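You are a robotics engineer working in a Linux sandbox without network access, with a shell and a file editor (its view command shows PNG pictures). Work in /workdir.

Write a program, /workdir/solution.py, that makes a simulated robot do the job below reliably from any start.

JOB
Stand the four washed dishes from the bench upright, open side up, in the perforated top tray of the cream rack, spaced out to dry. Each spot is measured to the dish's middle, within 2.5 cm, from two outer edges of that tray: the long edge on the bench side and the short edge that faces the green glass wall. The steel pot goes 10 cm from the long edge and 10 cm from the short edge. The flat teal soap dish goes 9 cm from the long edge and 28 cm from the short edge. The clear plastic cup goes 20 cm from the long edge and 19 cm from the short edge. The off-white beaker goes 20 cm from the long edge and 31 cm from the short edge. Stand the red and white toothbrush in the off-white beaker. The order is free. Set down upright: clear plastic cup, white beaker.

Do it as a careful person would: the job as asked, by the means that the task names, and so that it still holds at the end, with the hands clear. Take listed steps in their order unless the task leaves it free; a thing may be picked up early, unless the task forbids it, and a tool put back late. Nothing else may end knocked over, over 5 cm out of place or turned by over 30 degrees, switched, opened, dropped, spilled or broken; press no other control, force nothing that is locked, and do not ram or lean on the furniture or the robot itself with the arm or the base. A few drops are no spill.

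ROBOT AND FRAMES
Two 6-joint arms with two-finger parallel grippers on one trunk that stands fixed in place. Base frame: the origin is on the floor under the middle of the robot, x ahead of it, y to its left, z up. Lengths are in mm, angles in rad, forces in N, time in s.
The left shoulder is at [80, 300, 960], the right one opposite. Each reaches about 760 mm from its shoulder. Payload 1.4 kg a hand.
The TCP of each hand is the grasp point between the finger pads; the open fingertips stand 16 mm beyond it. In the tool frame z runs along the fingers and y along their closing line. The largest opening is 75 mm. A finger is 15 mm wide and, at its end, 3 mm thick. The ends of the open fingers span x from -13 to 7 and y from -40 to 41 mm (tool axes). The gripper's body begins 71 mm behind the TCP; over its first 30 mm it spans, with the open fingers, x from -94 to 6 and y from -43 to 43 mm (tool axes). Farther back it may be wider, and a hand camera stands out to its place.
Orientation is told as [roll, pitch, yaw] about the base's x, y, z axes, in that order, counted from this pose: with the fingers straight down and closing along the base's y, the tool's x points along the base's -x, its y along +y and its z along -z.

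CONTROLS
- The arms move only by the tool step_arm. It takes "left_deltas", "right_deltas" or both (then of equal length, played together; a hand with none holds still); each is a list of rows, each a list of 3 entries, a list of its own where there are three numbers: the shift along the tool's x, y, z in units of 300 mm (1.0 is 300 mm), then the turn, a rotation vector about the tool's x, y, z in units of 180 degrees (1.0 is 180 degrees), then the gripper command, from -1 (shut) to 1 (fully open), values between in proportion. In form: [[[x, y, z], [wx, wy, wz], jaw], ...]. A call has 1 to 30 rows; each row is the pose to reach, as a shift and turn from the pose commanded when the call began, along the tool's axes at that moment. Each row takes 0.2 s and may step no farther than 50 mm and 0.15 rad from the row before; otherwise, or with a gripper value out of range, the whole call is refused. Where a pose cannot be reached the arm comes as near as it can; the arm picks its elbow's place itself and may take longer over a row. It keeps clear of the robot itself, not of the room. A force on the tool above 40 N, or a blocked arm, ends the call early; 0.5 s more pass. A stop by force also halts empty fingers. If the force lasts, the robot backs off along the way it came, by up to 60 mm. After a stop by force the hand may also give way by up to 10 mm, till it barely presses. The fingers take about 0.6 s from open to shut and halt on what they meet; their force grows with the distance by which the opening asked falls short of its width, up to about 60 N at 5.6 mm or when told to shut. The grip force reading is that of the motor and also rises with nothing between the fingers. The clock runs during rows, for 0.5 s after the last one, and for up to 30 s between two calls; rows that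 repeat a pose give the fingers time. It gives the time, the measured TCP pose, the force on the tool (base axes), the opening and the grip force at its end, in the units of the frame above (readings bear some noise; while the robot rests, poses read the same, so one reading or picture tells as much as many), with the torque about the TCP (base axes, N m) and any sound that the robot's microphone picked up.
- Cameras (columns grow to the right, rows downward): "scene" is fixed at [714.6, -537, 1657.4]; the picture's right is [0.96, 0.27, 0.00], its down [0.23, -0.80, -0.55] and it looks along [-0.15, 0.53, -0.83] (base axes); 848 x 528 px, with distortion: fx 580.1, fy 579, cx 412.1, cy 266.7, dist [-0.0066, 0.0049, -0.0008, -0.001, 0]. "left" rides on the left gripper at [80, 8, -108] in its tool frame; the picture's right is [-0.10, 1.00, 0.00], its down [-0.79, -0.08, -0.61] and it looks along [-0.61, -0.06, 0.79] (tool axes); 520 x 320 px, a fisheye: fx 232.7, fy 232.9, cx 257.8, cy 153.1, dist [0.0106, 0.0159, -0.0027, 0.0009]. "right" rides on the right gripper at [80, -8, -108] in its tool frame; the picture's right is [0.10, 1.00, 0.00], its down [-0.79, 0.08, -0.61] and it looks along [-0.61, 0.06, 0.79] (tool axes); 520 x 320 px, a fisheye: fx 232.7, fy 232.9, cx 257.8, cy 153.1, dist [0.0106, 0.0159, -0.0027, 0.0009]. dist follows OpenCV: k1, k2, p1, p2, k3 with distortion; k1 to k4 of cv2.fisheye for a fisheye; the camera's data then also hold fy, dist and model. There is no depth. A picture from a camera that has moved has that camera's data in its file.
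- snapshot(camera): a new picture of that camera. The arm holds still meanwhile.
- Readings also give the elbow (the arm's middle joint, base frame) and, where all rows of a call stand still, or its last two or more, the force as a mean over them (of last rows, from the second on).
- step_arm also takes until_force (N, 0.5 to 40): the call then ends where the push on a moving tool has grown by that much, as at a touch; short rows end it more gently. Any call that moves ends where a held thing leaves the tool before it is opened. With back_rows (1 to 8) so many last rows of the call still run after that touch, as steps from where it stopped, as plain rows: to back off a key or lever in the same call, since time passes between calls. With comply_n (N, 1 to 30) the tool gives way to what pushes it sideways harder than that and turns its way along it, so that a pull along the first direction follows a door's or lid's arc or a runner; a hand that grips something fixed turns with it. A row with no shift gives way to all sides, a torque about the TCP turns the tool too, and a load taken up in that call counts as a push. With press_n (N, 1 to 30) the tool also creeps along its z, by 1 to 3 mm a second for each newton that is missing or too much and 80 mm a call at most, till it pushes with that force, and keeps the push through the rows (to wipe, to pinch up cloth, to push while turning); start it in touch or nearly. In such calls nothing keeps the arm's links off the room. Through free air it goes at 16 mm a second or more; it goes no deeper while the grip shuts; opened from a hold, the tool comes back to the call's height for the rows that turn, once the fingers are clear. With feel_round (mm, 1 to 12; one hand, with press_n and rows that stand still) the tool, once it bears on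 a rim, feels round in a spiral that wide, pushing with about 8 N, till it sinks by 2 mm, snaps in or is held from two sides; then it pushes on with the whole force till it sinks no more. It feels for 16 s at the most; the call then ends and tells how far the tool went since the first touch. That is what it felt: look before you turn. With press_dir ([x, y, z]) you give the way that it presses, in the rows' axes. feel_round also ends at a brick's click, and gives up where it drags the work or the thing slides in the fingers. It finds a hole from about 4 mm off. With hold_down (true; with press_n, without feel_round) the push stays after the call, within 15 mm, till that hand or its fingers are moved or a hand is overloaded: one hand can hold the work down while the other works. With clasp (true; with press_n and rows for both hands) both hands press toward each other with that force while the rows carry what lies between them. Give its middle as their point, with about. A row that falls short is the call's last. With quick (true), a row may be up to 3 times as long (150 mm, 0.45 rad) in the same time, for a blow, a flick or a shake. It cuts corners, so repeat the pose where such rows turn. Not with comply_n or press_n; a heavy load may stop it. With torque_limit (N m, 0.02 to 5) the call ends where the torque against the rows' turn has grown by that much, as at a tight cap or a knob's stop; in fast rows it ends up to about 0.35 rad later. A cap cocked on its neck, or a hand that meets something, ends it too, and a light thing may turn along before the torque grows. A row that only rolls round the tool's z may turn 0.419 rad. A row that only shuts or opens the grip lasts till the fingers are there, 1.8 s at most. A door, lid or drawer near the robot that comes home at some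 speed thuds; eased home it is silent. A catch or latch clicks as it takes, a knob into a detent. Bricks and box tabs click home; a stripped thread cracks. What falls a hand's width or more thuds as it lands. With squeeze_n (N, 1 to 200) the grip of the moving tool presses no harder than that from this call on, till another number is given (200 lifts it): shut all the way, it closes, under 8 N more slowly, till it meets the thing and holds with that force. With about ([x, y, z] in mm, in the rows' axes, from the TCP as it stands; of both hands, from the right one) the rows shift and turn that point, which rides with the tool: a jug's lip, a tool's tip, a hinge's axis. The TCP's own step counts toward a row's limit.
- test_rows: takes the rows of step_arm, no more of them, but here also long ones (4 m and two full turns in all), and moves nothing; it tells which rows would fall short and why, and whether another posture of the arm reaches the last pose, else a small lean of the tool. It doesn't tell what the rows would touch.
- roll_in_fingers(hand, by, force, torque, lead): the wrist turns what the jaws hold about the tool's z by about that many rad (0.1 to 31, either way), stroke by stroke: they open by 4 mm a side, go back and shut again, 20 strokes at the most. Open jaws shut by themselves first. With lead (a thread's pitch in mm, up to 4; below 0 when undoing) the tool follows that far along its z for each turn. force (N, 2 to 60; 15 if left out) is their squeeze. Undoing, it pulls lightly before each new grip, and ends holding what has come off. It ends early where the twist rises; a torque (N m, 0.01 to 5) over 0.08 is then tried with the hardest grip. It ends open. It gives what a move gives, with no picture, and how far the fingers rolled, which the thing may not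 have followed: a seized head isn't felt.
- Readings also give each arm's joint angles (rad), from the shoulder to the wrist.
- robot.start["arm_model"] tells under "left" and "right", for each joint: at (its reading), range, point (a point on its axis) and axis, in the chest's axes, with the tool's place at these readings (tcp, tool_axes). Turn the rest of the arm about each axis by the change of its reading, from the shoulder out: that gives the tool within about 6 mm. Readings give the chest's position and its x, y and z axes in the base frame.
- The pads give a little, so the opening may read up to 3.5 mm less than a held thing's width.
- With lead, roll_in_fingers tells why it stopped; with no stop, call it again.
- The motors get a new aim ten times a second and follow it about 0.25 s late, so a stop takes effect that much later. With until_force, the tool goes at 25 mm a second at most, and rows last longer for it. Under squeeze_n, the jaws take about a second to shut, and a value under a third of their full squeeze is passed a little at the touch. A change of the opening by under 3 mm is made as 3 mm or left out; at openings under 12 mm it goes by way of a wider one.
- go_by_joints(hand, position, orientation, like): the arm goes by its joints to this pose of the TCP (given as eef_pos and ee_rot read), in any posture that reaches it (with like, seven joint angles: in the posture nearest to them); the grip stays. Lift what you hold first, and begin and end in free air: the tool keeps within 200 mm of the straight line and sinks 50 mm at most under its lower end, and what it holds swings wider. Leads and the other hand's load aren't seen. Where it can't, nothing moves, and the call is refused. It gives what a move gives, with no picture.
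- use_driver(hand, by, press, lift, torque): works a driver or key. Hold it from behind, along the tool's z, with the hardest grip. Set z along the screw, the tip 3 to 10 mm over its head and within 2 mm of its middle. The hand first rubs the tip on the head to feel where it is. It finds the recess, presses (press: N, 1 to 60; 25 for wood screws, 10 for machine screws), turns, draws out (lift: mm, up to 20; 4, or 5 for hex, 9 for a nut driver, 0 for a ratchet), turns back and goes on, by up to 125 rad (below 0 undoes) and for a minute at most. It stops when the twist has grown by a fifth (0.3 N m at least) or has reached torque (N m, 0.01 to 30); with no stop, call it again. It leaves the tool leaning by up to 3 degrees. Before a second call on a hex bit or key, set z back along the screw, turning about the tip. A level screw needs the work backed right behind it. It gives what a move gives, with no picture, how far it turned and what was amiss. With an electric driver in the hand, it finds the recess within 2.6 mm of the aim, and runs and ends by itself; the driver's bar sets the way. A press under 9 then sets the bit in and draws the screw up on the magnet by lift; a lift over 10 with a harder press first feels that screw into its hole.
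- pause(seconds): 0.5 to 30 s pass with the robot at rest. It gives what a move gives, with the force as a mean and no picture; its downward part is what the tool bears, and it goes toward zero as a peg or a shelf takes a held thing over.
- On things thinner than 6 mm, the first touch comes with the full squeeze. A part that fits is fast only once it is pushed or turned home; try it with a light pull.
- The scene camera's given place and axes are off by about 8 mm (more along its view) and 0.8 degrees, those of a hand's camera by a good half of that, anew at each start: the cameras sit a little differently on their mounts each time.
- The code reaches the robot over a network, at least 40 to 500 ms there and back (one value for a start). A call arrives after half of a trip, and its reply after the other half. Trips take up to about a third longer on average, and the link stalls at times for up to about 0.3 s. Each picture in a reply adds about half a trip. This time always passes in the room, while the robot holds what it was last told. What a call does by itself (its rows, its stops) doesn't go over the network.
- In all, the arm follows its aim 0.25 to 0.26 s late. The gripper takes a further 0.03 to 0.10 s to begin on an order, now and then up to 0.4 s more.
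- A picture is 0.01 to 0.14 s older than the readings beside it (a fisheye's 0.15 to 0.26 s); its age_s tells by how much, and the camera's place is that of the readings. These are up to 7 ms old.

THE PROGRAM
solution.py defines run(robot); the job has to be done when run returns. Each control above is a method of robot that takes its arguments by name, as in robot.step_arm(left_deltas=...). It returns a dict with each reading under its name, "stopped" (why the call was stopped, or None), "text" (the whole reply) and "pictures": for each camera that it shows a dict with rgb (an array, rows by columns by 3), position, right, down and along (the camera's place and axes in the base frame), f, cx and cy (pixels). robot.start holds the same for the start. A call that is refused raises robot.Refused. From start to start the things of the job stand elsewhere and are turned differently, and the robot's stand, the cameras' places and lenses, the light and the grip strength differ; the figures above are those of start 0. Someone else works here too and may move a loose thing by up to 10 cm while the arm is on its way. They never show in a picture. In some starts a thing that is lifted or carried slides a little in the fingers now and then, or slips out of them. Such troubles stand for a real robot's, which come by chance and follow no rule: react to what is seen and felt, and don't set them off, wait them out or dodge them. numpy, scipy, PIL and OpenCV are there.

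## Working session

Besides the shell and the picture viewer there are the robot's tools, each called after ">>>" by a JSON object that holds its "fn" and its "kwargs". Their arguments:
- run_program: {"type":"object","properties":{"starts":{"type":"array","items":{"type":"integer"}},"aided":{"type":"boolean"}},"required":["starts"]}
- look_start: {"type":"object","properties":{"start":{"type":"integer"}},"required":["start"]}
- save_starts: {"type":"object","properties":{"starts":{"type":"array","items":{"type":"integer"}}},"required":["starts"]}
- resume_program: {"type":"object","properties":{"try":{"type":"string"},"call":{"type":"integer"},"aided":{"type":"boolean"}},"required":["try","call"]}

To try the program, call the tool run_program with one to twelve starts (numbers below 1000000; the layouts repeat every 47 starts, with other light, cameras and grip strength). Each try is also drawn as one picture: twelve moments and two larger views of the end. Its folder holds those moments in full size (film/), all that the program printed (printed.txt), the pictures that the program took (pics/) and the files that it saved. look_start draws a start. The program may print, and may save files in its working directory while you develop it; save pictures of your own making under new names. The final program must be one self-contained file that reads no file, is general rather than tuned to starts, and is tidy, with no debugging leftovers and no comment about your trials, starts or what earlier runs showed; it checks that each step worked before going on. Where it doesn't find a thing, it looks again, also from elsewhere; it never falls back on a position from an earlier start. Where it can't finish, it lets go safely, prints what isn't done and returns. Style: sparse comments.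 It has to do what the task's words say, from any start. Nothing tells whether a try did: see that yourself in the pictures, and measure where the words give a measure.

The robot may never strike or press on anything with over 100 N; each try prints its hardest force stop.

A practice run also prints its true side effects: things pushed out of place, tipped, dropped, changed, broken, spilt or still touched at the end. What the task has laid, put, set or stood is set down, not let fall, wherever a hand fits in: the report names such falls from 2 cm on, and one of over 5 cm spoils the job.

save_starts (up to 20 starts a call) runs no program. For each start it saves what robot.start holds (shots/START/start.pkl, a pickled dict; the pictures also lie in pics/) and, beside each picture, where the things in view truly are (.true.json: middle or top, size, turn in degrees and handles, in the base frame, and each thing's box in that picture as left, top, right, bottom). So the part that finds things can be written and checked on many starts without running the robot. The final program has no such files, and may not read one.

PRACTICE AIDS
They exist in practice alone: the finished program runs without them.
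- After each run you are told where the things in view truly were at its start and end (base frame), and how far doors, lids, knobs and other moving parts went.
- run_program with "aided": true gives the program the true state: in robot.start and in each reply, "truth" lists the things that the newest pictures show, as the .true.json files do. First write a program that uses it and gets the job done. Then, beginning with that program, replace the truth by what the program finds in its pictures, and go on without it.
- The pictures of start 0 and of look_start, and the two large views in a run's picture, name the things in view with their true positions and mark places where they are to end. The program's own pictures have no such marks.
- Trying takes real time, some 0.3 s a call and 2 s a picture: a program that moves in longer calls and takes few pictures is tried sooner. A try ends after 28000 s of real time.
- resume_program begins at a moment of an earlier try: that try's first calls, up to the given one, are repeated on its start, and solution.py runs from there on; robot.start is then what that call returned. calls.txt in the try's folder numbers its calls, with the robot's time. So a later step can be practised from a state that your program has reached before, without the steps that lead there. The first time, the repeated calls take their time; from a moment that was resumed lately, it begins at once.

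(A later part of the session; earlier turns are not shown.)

```bash
cd /workdir && cat build.py && wc -l src/*
```

```text
import glob,sys
def source(extra=()):
    return ''.join(open(f).read() for f in sorted(glob.glob('/workdir/src/*.py'))+list(extra))
if __name__=='__main__':
    open('/workdir/lib.py','w').write(source())
    open('/workdir/solution.py','w').write(source(sys.argv[1:]).rstrip()+'\n')
  166 src/a_geometry.py
  206 src/b_camera.py
  157 src/c_things.py
  205 src/d_finding.py
  193 src/e_arm.py
   65 src/f_room.py
  173 src/g_grasps.py
   48 src/h_calibration.py
  348 src/i_job.py
 1561 total
```

```bash
cd /workdir && cat src/a_geometry* src/b_camera* src/c_things* src/d_finding*
```

```text
"""Stand the washed dishes in the rack's top tray and the toothbrush in the beaker.

The holes in the tray serve as a calibration target for the cameras and both arms. The things are found
by fitting their outlines to the pictures, and each grasp is chosen so that the hand is clear both where
it takes the thing and where it sets it down. Lengths are in mm; poses are 4x4 matrices in the base frame.
"""
import collections
import contextlib
import copy
import functools
import itertools

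import cv2
import numpy as np
from scipy import ndimage
from scipy.optimize import least_squares
from scipy.spatial.transform import Rotation

X, Y, Z = range(3)
BENCH_Z, TRAY_Z, RIM_Z = 800.0, 820.0, 851.0
TRAY_HALF = np.array([133.0, 190.0])
BENCH_EDGE = 162.0
HOLE_PITCH = 10.5
HOLES = np.array([(i, j) for i in range(-9, 10) for j in range(-14, 15) if (i + j) % 2 == 0])


# ---------------------------------------------------------------- poses

def shift(*xyz):
    offset = np.stack(np.broadcast_arrays(*xyz), -1) if len(xyz) == 3 else np.asarray(xyz[0], float)
    pose = np.tile(np.eye(4), offset.shape[:-1] + (1, 1))
    pose[..., :3, 3] = offset
    return pose


def turn(axis, angle):
    angle = np.asarray(angle, float)
    i, j = (axis + 1) % 3, (axis + 2) % 3
    pose = np.tile(np.eye(4), angle.shape + (1, 1))
    pose[..., i, i] = pose[..., j, j] = np.cos(angle)
    pose[..., j, i] = np.sin(angle)
    pose[..., i, j] = -np.sin(angle)
    return pose


def twist(vector):
    """The pose of a shift (first three entries) and a rotation vector (last three)."""
    pose = shift(vector[..., :3])
    pose[..., :3, :3] = Rotation.from_rotvec(vector[..., 3:]).as_matrix()
    return pose


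def untwist(pose):
    return np.concatenate([pose[..., :3, 3], Rotation.from_matrix(pose[..., :3, :3]).as_rotvec()], -1)


def inverse(pose):
    back = np.tile(np.eye(4), pose.shape[:-2] + (1, 1))
    back[..., :3, :3] = np.swapaxes(pose[..., :3, :3], -1, -2)
    back[..., :3, 3] = -(back[..., :3, :3] @ pose[..., :3, 3:])[..., 0]
    return back


def apply(pose, points):
    return points @ np.swapaxes(pose[..., :3, :3], -1, -2) + pose[..., None, :3, 3]


def origin(pose):
    return pose[..., :3, 3]


def heading(pose):
    return np.arctan2(pose[..., 1, 0], pose[..., 0, 0])


def norm(vectors):
    return np.sqrt((vectors * vectors).sum(-1))


def ramp(value, low, high):
    return np.clip((value - low) / (high - low), 0, 1)


def grid(*axes):
    return np.stack(np.meshgrid(*axes, indexing="ij"), -1).reshape(-1, len(axes)).astype(float)


# ---------------------------------------------------------------- arm model

UPPER_ARM, FOREARM, FOREARM_BEND = 264.0, np.hypot(245, 60), np.arctan2(60, 245)
FINGERS_DOWN = np.diag([-1.0, 1.0, -1.0, 1.0])
WRIST_TO_TOOL = turn(Y, np.pi / 2) @ shift(44, 0, 166.3)
JOINT_LOW = np.array([-2.3, -1.45, 0.42, -1.46, -1.44, -1.98])
JOINT_HIGH = np.array([2.3, 1.95, 2.95, 1.46, 1.44, 1.98])
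OPEN = 75.0
TIP = 16.5


def link_frames(side, q):
    """Shoulder, elbow, forearm's end, wrist and tool for joints (swing, shoulder, elbow, pitch, yaw, roll)."""
    shoulder = shift(60, 300 * side, 960) @ turn(Z, q[..., 0]) @ shift(20, 0, 0) @ turn(Y, q[..., 1])
    elbow = shoulder @ shift(0, 0, UPPER_ARM) @ turn(Y, q[..., 2] - np.pi / 2)
    end = elbow @ shift(245, 0, 60) @ turn(Y, q[..., 3])
    wrist = end @ shift(74, 0, 0) @ turn(Z, q[..., 4]) @ turn(X, q[..., 5])
    return shoulder, elbow, end, wrist, wrist @ WRIST_TO_TOOL


def forward(side, q):
    return link_frames(side, q)[-1]


def solve_joints(side, tool):
    """Joints for a tool pose; out of reach the elbow comes out nearly straight, which is past its limit."""
    wrist = tool @ inverse(WRIST_TO_TOOL)
    x, y, z = np.moveaxis(origin(wrist) - [60, 300 * side, 960], -1, 0)
    swing = np.arctan2(y, x)
    axes = turn(Z, -swing) @ wrist
    pitch = np.arctan2(-axes[..., 2, 0], axes[..., 0, 0])
    out, up = np.hypot(x, y) - 20 - 74 * np.cos(pitch), z + 74 * np.sin(pitch)
    bend = np.arccos(np.clip((out ** 2 + up ** 2 - UPPER_ARM ** 2 - FOREARM ** 2) / (2 * UPPER_ARM * FOREARM), -1, 0.993))
    shoulder = np.arctan2(out, up) - np.arctan2(FOREARM * np.sin(bend), UPPER_ARM + FOREARM * np.cos(bend))
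    elbow = bend + FOREARM_BEND
    return np.stack([swing, shoulder, elbow, pitch - shoulder - elbow + np.pi / 2,
                     np.arcsin(np.clip(axes[..., 1, 0], -1, 1)), np.arctan2(-axes[..., 1, 2], axes[..., 1, 1])], -1)


def finger_balls():
    """Balls (x, y, z, radius) that fill one wedge-shaped finger, y counted from its pad."""
    balls = []
    for z in (15, 12, 8, 3, -3, -10, -18, -27, -37, -48):
        radius = np.interp(z, [-50, -10, TIP], [13.5, 3.0, 1.5])
        pad = np.interp(z, [-55, -10], [3, 0])
        back = np.interp(z, [-48, -42, TIP], [-94, -63, -7])
        count = int((7 - back) / max(2.2 * radius, 6)) + 1
        balls += [(x, pad + radius, z, radius) for x in np.linspace(7 - radius, back + radius, count)]
    return np.array(balls)


FINGER = finger_balls()
PALM = np.array([(x, y, -74, 14) for x in (-81, -56, -32, -8) for y in (-32, 0, 32)]
                + [(-44, 0, -102, 30), (-44, 0, -135, 30), (-44, 0, -166, 34), (-82, 0, -95, 18)], float)


def hand_balls(side, gap, camera=True):
    finger = FINGER + [0, gap / 2, 0, 0]
    stalk = [(x, 5 * side, -122, 7) for x in (0, 16, 32, 48, 64)] + [(84, 8 * side, -121, 17)]
    return np.vstack([finger, finger * [1, -1, 1, 1], PALM] + ([stalk] if camera else []))


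LINK_BALLS = [np.array(balls, float) for balls in (
    [(0, 0, z, 42) for z in (0, 55, 110, 165, 220, 264)],
    [(x, 0, min(x, 60), 38) for x in (45, 95, 145, 195)],
    [(0, 0, 0, 42), (74, 0, 55, 42)])]


def placed(pose, balls):
    radii = np.broadcast_to(balls[:, 3:], pose.shape[:-2] + (len(balls), 1))
    return np.concatenate([apply(pose, balls[:, :3]), radii], -1)


def arm_balls(side, q, gap, upper_arm=False):
    frames = link_frames(side, q)
    parts = [placed(frame, balls) for frame, balls in zip(frames, LINK_BALLS)][0 if upper_arm else 1:]
    return np.concatenate(parts + [placed(frames[-1], hand_balls(side, gap))], -2)


# ---------------------------------------------------------------- pictures

WALLS = np.vstack([grid(np.linspace(-132, 132, 34), [-189, 189], np.arange(-9, 27, 7), [5]),
                   grid([-132, 132], np.linspace(-189, 189, 48), np.arange(-9, 27, 7), [5])])


class View:
    """A picture with its camera. Channels: log brightness, warmth and greenness."""

    def __init__(self, picture):
        self.pose = shift(picture["position"])
        axes = np.array([picture["right"], picture["down"], picture["along"]], float).T
        self.pose[:3, :3] = Rotation.from_matrix(axes).as_matrix()
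        self.focal = np.array([picture["f"], picture.get("fy", picture["f"])])
        self.centre = np.array([picture["cx"], picture["cy"]])
        self.dist = np.array(picture["dist"], float)
        self.fisheye = picture["model"] == "fisheye"
        red, green, blue = np.moveaxis(np.log(picture["rgb"].astype(np.float32) + 12), -1, 0)
        self.channels = np.dstack([(red + green + blue) / 3, red - blue, green - (red + blue) / 2])
        self.edge_maps, self.changed = {}, 1
        self.clear = np.zeros(red.shape, np.uint8)
        self.clear[2:-2, 2:-2] = 1
        if self.fisheye:
            rows, columns = np.indices(red.shape)
            self.clear[np.hypot(columns - self.centre[0], rows - self.centre[1]) > 1.08 * self.focal[0]] = 0

    def at(self, pose):
        view = copy.copy(self)
        view.pose = pose
        return view

    def project(self, points):
        local = (points - origin(self.pose)) @ self.pose[:3, :3]
        x, y, z = np.moveaxis(local, -1, 0)
        if self.fisheye:
            off_axis = np.hypot(x, y) + 1e-9
            angle = np.minimum(np.arctan2(off_axis, z), 1.6)
            scale = angle * np.polyval([*self.dist[::-1], 1], angle * angle) / off_axis
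            return np.stack([x * scale, y * scale], -1) * self.focal + self.centre
        k1, k2, p1, p2, k3 = self.dist
        x, y = (np.clip(value / np.maximum(z, 1), -1.5, 1.5) for value in (x, y))
        r2 = x * x + y * y
        scale = np.polyval([k3, k2, k1, 1], r2)
        return np.stack([x * scale + 2 * p1 * x * y + p2 * (r2 + 2 * x * x),
                         y * scale + 2 * p2 * x * y + p1 * (r2 + 2 * y * y)], -1) * self.focal + self.centre

    def sample(self, image, pixels):
        flat = pixels.reshape(-1, pixels.shape[-2], 2).astype(np.float32)
        values = cv2.remap(image, flat, None, cv2.INTER_LINEAR)
        return values.reshape(pixels.shape[:-1] + image.shape[2:])

    def edges(self, blur, shading):
        """Gradients across and down the picture, scaled so that every clear edge peaks near one."""
        if (blur, shading) not in self.edge_maps:
            smooth = cv2.GaussianBlur(self.channels, (0, 0), blur) * np.float32([shading, 2.5, 2])
            across, down = (cv2.Sobel(smooth, -1, *order, scale=1 / 8) for order in ((1, 0), (0, 1)))
            window = np.ones((2 * round(2 * blur) + 1,) * 2, np.uint8)
            scale = cv2.dilate(np.sqrt((across ** 2 + down ** 2).sum(-1)), window)[..., None] + 0.022 / blur
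            self.edge_maps[blur, shading] = across / scale, down / scale
        return self.edge_maps[blur, shading]

    def red(self):
        """How far each pixel is red; at the edge of something red it passes one half."""
        _, warm, green = np.moveaxis(cv2.GaussianBlur(self.channels, (0, 0), 0.7) - np.median(self.channels, (0, 1)), -1, 0)
        red = np.minimum(warm, -green)
        return ramp(red / np.maximum(cv2.dilate(red, np.ones((5, 5), np.uint8)), 0.16), 0.25, 0.65)

    def compare(self, earlier):
        """Mark where the picture differs from an earlier one of the same camera."""
        change = cv2.GaussianBlur(self.channels - earlier.channels, (0, 0), 1.0)
        change = norm((change - np.median(change, (0, 1))) * np.float32([1, 2.5, 2]))
        self.changed = np.maximum(ramp(cv2.dilate(change, np.ones((3, 3), np.uint8)), 0.06, 0.12), 1 - earlier.clear)

    def sees(self, points):
        return self.sample(self.clear, self.project(points)) > 0

    def hide(self, balls, margin=2.0):
        """Leave out the part of the picture that these balls cover."""
        self.clear = self.clear.copy()
        local = apply(inverse(self.pose), balls[:, :3])
        size = self.focal[0] * (1.25 * balls[:, 3] + margin) / (norm(local) if self.fisheye else local[:, Z])
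        for pixel, radius, depth in zip(self.project(balls[:, :3]), size, local[:, Z]):
            if depth > 20:
                cv2.circle(self.clear, tuple(np.round(pixel).astype(int).tolist()), int(radius + 1), 0, -1)
        return self

    def hide_thing(self, thing, pose):
        self.clear = self.clear.copy()
        outline = cv2.convexHull(self.project(apply(pose, thing.balls[:, :3])).round().astype(np.int32))
        cv2.fillConvexPoly(self.clear, outline, 0)
        cv2.polylines(self.clear, [outline], True, 0, 7)
        return self

    def facing(self, target, tray, things):
        """A copy without the tray's walls and the things that stand in front of this point."""
        view, eye = self.at(self.pose), origin(self.pose)
        walls = placed(tray, WALLS)
        view.hide(walls[norm(walls[:, :3] - eye) < norm(target - eye) - 10], 0.5)
        for thing, pose in things.items():
            if norm(apply(pose, thing.anchor[None])[0] - eye) < norm(target - eye):
                view.hide_thing(thing, pose)
        return view


# ---------------------------------------------------------------- the tray as a calibration target

def dark_spots(view, tray, reach):
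    """Centres, in the plane of the tray's floor, of the round dark spots within reach of its middle."""
    steps = np.arange(-reach, reach + 1.0)
    pixels = view.project(apply(tray, grid(steps, steps, [0]))).reshape(len(steps), len(steps), 2)
    plane = view.sample(view.channels[..., 0] - 0.3 * view.channels[..., 1], pixels)
    fine = cv2.GaussianBlur(plane, (0, 0), 2.3)
    depth = cv2.GaussianBlur(plane, (0, 0), 5) - fine
    xx, yy, xy = (cv2.Sobel(fine, -1, *order) for order in ((0, 2), (2, 0), (1, 1)))
    is_round = np.hypot(xx - yy, 2 * xy) < 0.55 * (xx + yy)
    peaks = (depth == ndimage.maximum_filter(depth, 9)) & (depth > 0.015) & is_round
    i, j = np.nonzero((peaks & (view.sample(view.clear, pixels) > 0))[1:-1, 1:-1]) + np.ones((2, 1), int)

    def vertex(before, after):
        return (before - after) / (2 * (before + after - 2 * depth[i, j]) - 1e-9)

    return np.stack([steps[i] + vertex(depth[i - 1, j], depth[i + 1, j]),
                     steps[j] + vertex(depth[i, j - 1], depth[i, j + 1]), 0 * i], -1)


def nearest_holes(spots):
    diagonal = np.round(spots[:, :2] @ [[1, 1], [1, -1]] / (2 * HOLE_PITCH))
    holes = diagonal @ [[1, 1], [1, -1]]
    return holes, norm(spots[:, :2] - holes * HOLE_PITCH)


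def on_floor(holes):
    return np.c_[holes * HOLE_PITCH, np.zeros(len(holes))]


def register(view, tray):
    """The camera's pose in the tray's frame and the number of holes that speak for it, or None."""
    spots = dark_spots(view, tray, 235)
    if len(spots) < 40:
        return None
    apart = norm(spots[:, None] - spots)
    in_lattice = (abs(apart - 1.41 * HOLE_PITCH) < 2.8).sum(1) >= 4
    seed = np.argmax((apart[:, in_lattice] < 45).sum(1) * in_lattice - 0.04 * norm(spots))
    given = view.at(inverse(tray) @ view.pose)
    pixels, rays = given.project(spots), spots - origin(given.pose)
    start = shift(on_floor(nearest_holes(spots)[0])[seed] - spots[seed]) @ given.pose
    rays = rays @ start[:3, :3]

    def pairs(change):
        pose = start @ twist(change)
        down = rays @ pose[:3, :3].T
        return nearest_holes(origin(pose) - down * (pose[Z, 3] / down[:, Z:]))

    spread = np.array([8, 8, 12, 0.015, 0.015, 0.015]) * (4 if view.fisheye else 1)
    change = np.zeros(6)
    for radius in (25, 35, 50, 70, 100, 150, 500, 500):
        holes, miss = pairs(change)
        used = (apart[seed] < radius) & (miss < (4 if radius < 60 else 2.5))
        if used.sum() < 4:
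            return None
        change = least_squares(
            lambda c: np.r_[2 * (view.at(start @ twist(c)).project(on_floor(holes[used])) - pixels[used]).ravel(),
                            c / spread], change, loss="soft_l1", x_scale=spread).x
    holes, miss = pairs(change)
    found = {tuple(hole) for hole in holes[miss < 2].astype(int)}

    def support(step):
        """The lattice repeats, so its outermost rows have to tell which hole is which."""
        pose = shift(*step * HOLE_PITCH, 0) @ start @ twist(change)
        floor = on_floor(HOLES)
        at_rim = floor + (origin(pose) - floor) * (RIM_Z - TRAY_Z) / pose[Z, 3]
        visible = view.at(pose).sees(floor) & (abs(at_rim[:, :2]) < TRAY_HALF - 8).all(1)
        hit = np.array([tuple(hole) in found for hole in HOLES - step])
< truncated lines 341-428 >
...)
                directions.append(np.gradient(side, axis=0).reshape(-1, RUN, 3))
        return np.vstack(points), np.vstack(directions)

    def distance(self, points, hollow=False):
        beside = norm(np.maximum(abs(points[..., :2]) - self.core, 0)) - self.radius(points[..., Z])
        if hollow:
            beside = np.where(points[..., Z] > 3, abs(beside + self.lip / 2) - self.lip / 2, beside)
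        above = abs(points[..., Z] - self.height / 2) - self.height / 2
        return np.hypot(np.maximum(beside, 0), np.maximum(above, 0)) + np.minimum(np.maximum(beside, above), 0)


def rod(start, end, radius):
    x, angle = grid([start, end], np.radians(np.arange(0, 360, 30))).T
    return np.stack([x, radius * np.cos(angle), radius * np.sin(angle)], -1)


class Brush:
    """The toothbrush lying along x, head at -x; its origin is under its middle."""

    name, is_round, height, size, shading, squeeze = "toothbrush", False, 10.0, 88.0, 0.4, 25
    axis_z = 4.7
    anchor = np.array([14.5, 0, axis_z])
    head = grid(np.linspace(-83, -63, 6), [2], [axis_z])
    body = np.vstack([grid(np.linspace(0, 29, 8), [0], [axis_z]), head])
    balls = np.c_[grid(np.linspace(-82, 83, 16), [0], [axis_z]), np.full(16, axis_z)]
    rests, tipped = turn(Z, np.radians(np.arange(0, 360, 4))) @ shift(-anchor[X], 0, 0), []

    corners = np.vstack([grid([-87.5, -57.5], [-1.2, 2.2], [-4.5, 4.5]), grid([-86.5, -58.5], [-1.2, 2.2], [-5.5, 5.5]),
                         grid([-86.5, -58.5], [-2.2], [-4.5, 4.5]), grid([-85, -60], [12], [-4.7, 4.7])])
    heads = apply(shift(0, 0, axis_z) @ turn(X, np.radians([0, 90, 180, 270])), corners)
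    neck, band = rod(-57, -3, 3) + [0, 0, axis_z], rod(-3, 32, 5) + [0, 0, axis_z]

    @staticmethod
    def tint(light, warm, green):
        return ramp(warm, 0.03, 0.15) * ramp(-green, 0.04, 0.14)

    def outline(self, eye):
        across = np.array([0, self.axis_z - eye[Z], eye[Y]])
        across /= norm(across)
        points, directions = [], []
        for start, end, aside, radius in ((-84, -62, 4, 7), (-55, -8, 0, 3), (0, 13, 0, 4.7), (17, 30, 0, 4.7), (38, 82, 0, 4.5)):
            for sign in (-1, 1):
                points.append(grid(np.linspace(start, end, RUN), [aside], [self.axis_z]) + sign * radius * across)
                directions.append(np.tile([1.0, 0, 0], (RUN, 1)))
        for x in (-87, -59, -3, 32, 87):
            points.append([x, 0, self.axis_z] + np.linspace(-2.5, 2.5, RUN)[:, None] * across)
            directions.append(np.tile(across, (RUN, 1)))
        return np.array(points), np.array(directions)

    def distance(self, points, hollow=False):
        return norm(np.maximum(abs(points - [0, 0, self.axis_z]) - [82, 0, 0], 0)) - 6


class Clutter:
    """Stands for whatever may be on the bench or in the tray without having been seen."""

    size = 50.0

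    def distance(self, points):
        return points[..., Z] - 2 * self.size


class Fingers:
    """The open fingers as the hand's own camera sees them, in the tool's frame."""

    shading = 1.0
    corners = np.array([(-55, 3.7, -34.5), (-34, 1.9, -12), (-7, 0.7, TIP), (7, 0.3, TIP), (7, 2.2, TIP),
                        (7, 7.3, -13.5), (7, 18.8, -40.5), (7, 22.6, -50.5)]) + [0, OPEN / 2, 0]

    def outline(self, eye):
        points = self.corners[:-1, None] + np.linspace(0.15, 0.85, RUN)[:, None] * np.diff(self.corners, axis=0)[:, None]
        points = np.vstack([points, points * [1, -1, 1]])
        directions = np.gradient(points, axis=1)
        return points, directions / norm(directions)[..., None]


def dark_steel(light, warm, green):
    return ramp(-light, 0.25, 0.55) * ramp(warm, -0.03, 0.01) * ramp(-warm, -0.28, -0.18) * ramp(-green, -0.08, -0.04)


def teal(light, warm, green):
    return ramp(-warm, 0.1, 0.18) * ramp(green, 0.02, 0.05) * ramp(warm, -0.55, -0.42)


def faint_blue(light, warm, green):
    return ramp(-warm, 0.015, 0.045) * ramp(warm, -0.18, -0.12)


def off_white(light, warm, green):
    return ramp(warm, 0.03, 0.08) * ramp(-warm, -0.35, -0.25) * ramp(green, -0.02, 0.01)


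POT = Tub("steel pot", 51.5, 68, 64, 1.5, (100, 100), dark_steel, squeeze=50, tinted=(0.92, 0.97))
DISH = Tub("soap dish", 17, 30, 24, 5, (90, 280), teal, squeeze=25, core=(12.7, 31.8))
CUP = Tub("clear cup", 70.5, 30.5, 22.3, 0.5, (200, 190), faint_blue, squeeze=7)
BEAKER = Tub("beaker", 84.5, 29, 26.3, 1.5, (200, 310), off_white, squeeze=15)
BRUSH = Brush()
THINGS = (DISH, CUP, BEAKER, BRUSH, POT)
UNSEEN = {Clutter(): shift(0, 0, BENCH_Z)}


# ---------------------------------------------------------------- finding things

COARSE, FINE = 2.0, 0.9
Fit = collections.namedtuple("Fit", "pose quality seen evidence")
BENCH_CELLS = shift(grid(np.arange(BENCH_EDGE, 540, 4), np.arange(-450, 560, 4), [BENCH_Z - TRAY_Z]))
TRAY_CELLS = shift(grid(np.arange(-120, 121, 4), np.arange(-176, 177, 4), [0]))


def edge_fit(view, thing, trials, blur):
    """For trial poses near the first: the summed support of the outline's runs, and how many are in view."""
    pose = trials[0]
    points, directions = thing.outline(origin(inverse(pose) @ view.pose))
    flat = points.reshape(-1, 3)
    along = view.project(apply(pose, flat + 0.3 * directions.reshape(-1, 3))) - view.project(apply(pose, flat))
    along = (along / (norm(along)[:, None] + 1e-9)).astype(np.float32)
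    pixels = view.project(apply(trials, flat))
    across, down = (view.sample(image, pixels) for image in view.edges(blur, thing.shading))
    runs = (len(trials), -1, RUN, 3)
    normal = norm((across * along[:, 1:] - down * along[:, :1]).reshape(runs).mean(2))
    tangent = norm((across * along[:, :1] + down * along[:, 1:]).reshape(runs)).mean(2)
    seen = view.sample(view.clear, pixels).reshape(runs[:3]).min(2)
    return (np.maximum(normal - 0.5 * tangent, 0) * seen).sum(1), seen.sum(1)


def silhouette(view, corners, trials):
    """For trial poses near the first: pixels all round a convex part."""
    hull = corners[cv2.convexHull(view.project(apply(trials[0], corners)).astype(np.float32), returnPoints=False)[:, 0]]
    points = hull[:, None] + np.arange(3)[:, None] / 3 * (np.roll(hull, -1, 0) - hull)[:, None]
    return view.project(apply(trials, points.reshape(-1, 3))).astype(np.float32)


def area_sum(view, image, rings):
    """The image summed inside each ring of pixels."""
    centres = rings.mean(1, keepdims=True)
    spokes, chords = rings - centres, np.roll(rings, -1, 1) - np.roll(rings, 1, 1)
    areas = np.maximum(spokes[..., :1] * chords[..., 1:] - spokes[..., 1:] * chords[..., :1], 0) / 4
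    means = sum(view.sample(image, centres + ((step + 0.5) / 8) ** 0.5 * spokes) for step in range(8)) / 8
    return (means * areas).sum(1)


def red_fit(view, brush, trials, _):
    """Like edge_fit, but by what is red, less what is not, within the toothbrush's head (any way up) and band."""
    seen = np.maximum(view.red, view.clear)
    maps = np.dstack([2 * view.red - seen, seen]).astype(np.float32)
    heads = np.array([area_sum(view, maps, silhouette(view, head, trials)) for head in brush.heads])
    best = heads[..., 0].argmax(0)
    for part in (brush.heads[best[0]], brush.neck):
        cv2.fillConvexPoly(maps, silhouette(view, part, trials[:1])[0].round().astype(np.int32), 0)
    sums = heads[best, np.arange(len(trials))] + area_sum(view, maps, silhouette(view, brush.band, trials))
    return sums.T / (60 if view.fisheye else 25)


def tint_map(view, thing, cells):
    """How far each pixel has the thing's colour, judged against the colour of the ground at these cells."""
    smooth = cv2.GaussianBlur(view.channels, (0, 0), 1.0)
    pixels = view.project(origin(cells))[view.sees(origin(cells))]
    ground = np.median(view.sample(smooth, pixels), 0) if len(pixels) > 200 else np.median(smooth, (0, 1))
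    return thing.tint(*np.moveaxis(smooth - ground, -1, 0)).astype(np.float32)


def tint_fit(view, tint, points, trials):
    pixels = view.project(apply(trials, points))
    seen = view.sample(view.clear, pixels)
    return (view.sample(tint, pixels) * seen).sum(1) / (0.2 * seen.sum(1) + 0.8 * len(points))


def fit(views, thing, pose, spread, tint=None, pivot=None, firmness=0.25):
    """The pose near the given one whose outline fits best. Spread: shifts and turns about the pivot frame.

    Quality is the outline's mean support (0 to 1), seen the number of its runs in view.
    """
    spread = np.asarray(spread, float)
    free = np.flatnonzero(spread)
    if pivot is None:
        pivot = shift(apply(pose, thing.anchor[None])[0])
    inner = inverse(pivot) @ pose
    match = red_fit if thing is BRUSH and tint is None else edge_fit

    def poses(samples):
        changes = np.zeros((len(samples), 6))
        changes[:, free] = samples * spread[free]
        return pivot @ twist(changes) @ inner

    def support(trials, blur):
        total, seen = sum(np.array(match(view, thing, trials, blur)) for view in views)
        return (total + 0.3) / (seen + 2), seen, total - 0.15 * seen

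    random = np.random.default_rng(0)
    samples = np.vstack([np.zeros(len(free)), random.normal(size=(600 * len(free), len(free)))])
    for step in range(5 + 2 * len(free)):
        trials = poses(samples)
        merit = support(trials, COARSE if step < 1 + len(free) // 2 else FINE)[2] - firmness * (samples ** 2).sum(1)
        if tint is not None:
            merit += 6 * tint_fit(views[0], tint, thing.body, trials)
        elite = samples[np.argsort(-merit)[:10 * len(free)]]
        a, b, c = elite[(random.random((3, 70 * len(free))) ** 2 * len(elite)).astype(int)]
        samples = np.vstack([elite, a + 0.5 * (b - c) * random.random((len(a), 1))
                             + 0.2 * 0.7 ** step * random.normal(size=a.shape)])
    final = poses(samples[:1])
    return Fit(final[0], *(value[0] for value in support(final, FINE)))


def upright(pose):
    return pose[Z, Z] > 0.9


def on_ground(thing, pose, spread, rise=0):
    """The spread for fitting a thing that rests on something level."""
    return spread, spread, rise, 0, 0, 0 if thing.is_round and upright(pose) else spread / 70


def rate(view, thing, tint, guess):
    """Merit and pose of the best fit near a guess, judged by outline and colour."""
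    found = fit([view], thing, guess, on_ground(thing, guess, 3), tint)
    return found.quality * np.sqrt(tint_fit(view, tint, thing.body, found.pose[None])[0]), found.pose


def search(view, thing, tint, cells, rests):
    """The best few of what rate gives for the thing in these resting poses, anywhere on these cells."""
    probes = thing.anchor[None] if thing is BRUSH else thing.body
    colour = tint_fit(view, tint, probes - thing.anchor * [1, 1, 0], cells)
    cells = cells[colour > (0.4 if thing is DISH else 0.18)]
    tiles = np.floor(origin(cells)[:, :2] / 60) @ [1, 100]
    rough = []
    for tile, rest in itertools.product(np.unique(tiles), rests):
        trials = cells[tiles == tile] @ rest
        trials = np.roll(trials, len(trials) // 2, 0)
        total, seen = edge_fit(view, thing, trials, COARSE)
        merit = (total + 0.3) / (seen + 4) * np.sqrt(tint_fit(view, tint, thing.body, trials))
        rough.append((merit.max(), trials[merit.argmax()]))
    results = []
    for _, guess in sorted(rough, key=lambda result: -result[0]):
        if len(results) < 3 and all(norm(origin(guess) - origin(pose)) > 12 for _, pose in results):
            results.append(rate(view, thing, tint, guess))
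    return results


def over_tray(pose, tray):
    return (abs(origin(inverse(tray) @ pose)[:2]) < TRAY_HALF).all()


def settled(thing, pose, tray):
    """The pose, moved up or down till the thing rests on the bench or the tray."""
    lowest = (apply(pose, thing.balls[:, :3])[:, Z] - thing.balls[:, 3]).min()
    return shift(0, 0, (TRAY_Z if over_tray(pose, tray) else BENCH_Z) - lowest) @ pose


def end_for_end(tub, pose, tray):
    """The pose of a tub that lies in the same place, but with its mouth the other way."""
    middle = shift(apply(pose, tub.anchor[None])[0])
    return settled(tub, middle @ turn(Z, np.pi) @ inverse(middle) @ pose, tray)


def ground_tint(view, thing, tray, in_tray, tipped=False):
    """The thing's colour map. In the tray or on its side it has changed the picture; on its side it looks paler."""
    tint = tint_map(view, thing, tray @ BENCH_CELLS)
    if in_tray:
        tint = np.maximum(tint, tint_map(view, thing, tray @ TRAY_CELLS)) * view.changed
    return np.maximum(tint, 0.7 * view.changed) * view.changed if tipped and not view.fisheye else tint


def sightings(view, thing, tray, tipped):
    """Merits and poses for the thing on the bench or in the tray, if asked also on its side."""
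    results = []
    for cells in (BENCH_CELLS, TRAY_CELLS):
        results += search(view, thing, ground_tint(view, thing, tray, cells is TRAY_CELLS), tray @ cells, thing.rests)
        if tipped and len(thing.tipped):
            tint = ground_tint(view, thing, tray, cells is TRAY_CELLS, tipped)
            results += [(0.9 * merit, pose) for merit, pose in search(view, thing, tint, tray @ cells, thing.tipped)]
    return results


def agreed_merit(views, thing, pose, tray):
    """A merit that is high only if every picture that shows the place speaks for the pose."""
    merits, shares = [], []
    for view in views:
        view = view.facing(apply(pose, thing.anchor[None])[0], tray, {})
        merits.append(rate(view, thing, ground_tint(view, thing, tray, over_tray(pose, tray), not upright(pose)), pose)[0])
        shares.append(view.sees(apply(pose, thing.body)).mean() ** 2 + 0.01)
    return np.exp(np.average(np.log(np.array(merits) + 0.01), weights=shares))


def brush_in(beaker, yaw, lean, spin):
    """The toothbrush with its handle's end on the beaker's bottom."""
    return (beaker @ turn(Z, yaw) @ shift(-42 * np.tan(lean), 0, 5) @ turn(Y, np.pi / 2 + lean) @ turn(X, spin)
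            @ shift(-87, 0, -BRUSH.axis_z))


def standing_brush(view, tint, beaker):
    """Merit and pose of the toothbrush leaning in the beaker, found by its red head."""
    trials = brush_in(beaker, *grid(np.radians(np.arange(0, 360, 4)), np.radians([20, 23, 26, 28]), [0]).T)
    merit = tint_fit(view, tint, BRUSH.head, trials) + 0.2 * tint_fit(view, tint, BRUSH.body, trials)
    return 0.6 * merit.max(), trials[merit.argmax()]


def unchanged(before, after, points):
    """The share of the earlier picture's edges round these points that are still there; 1 if they are hidden."""
    region = np.zeros_like(before.clear)
    cv2.fillConvexPoly(region, cv2.convexHull(before.project(points).round().astype(np.int32)), 1)
    region = (cv2.dilate(region, np.ones((5, 5), np.uint8)) & before.clear & after.clear) > 0
    old, new = (np.stack(view.edges(1.4, 0.4))[:, region] for view in (before, after))
    weight = (old ** 2).sum((0, 2))
    return ((weight * (old * new).sum((0, 2))).sum() + 2) / ((weight ** 2).sum() + 2)
```

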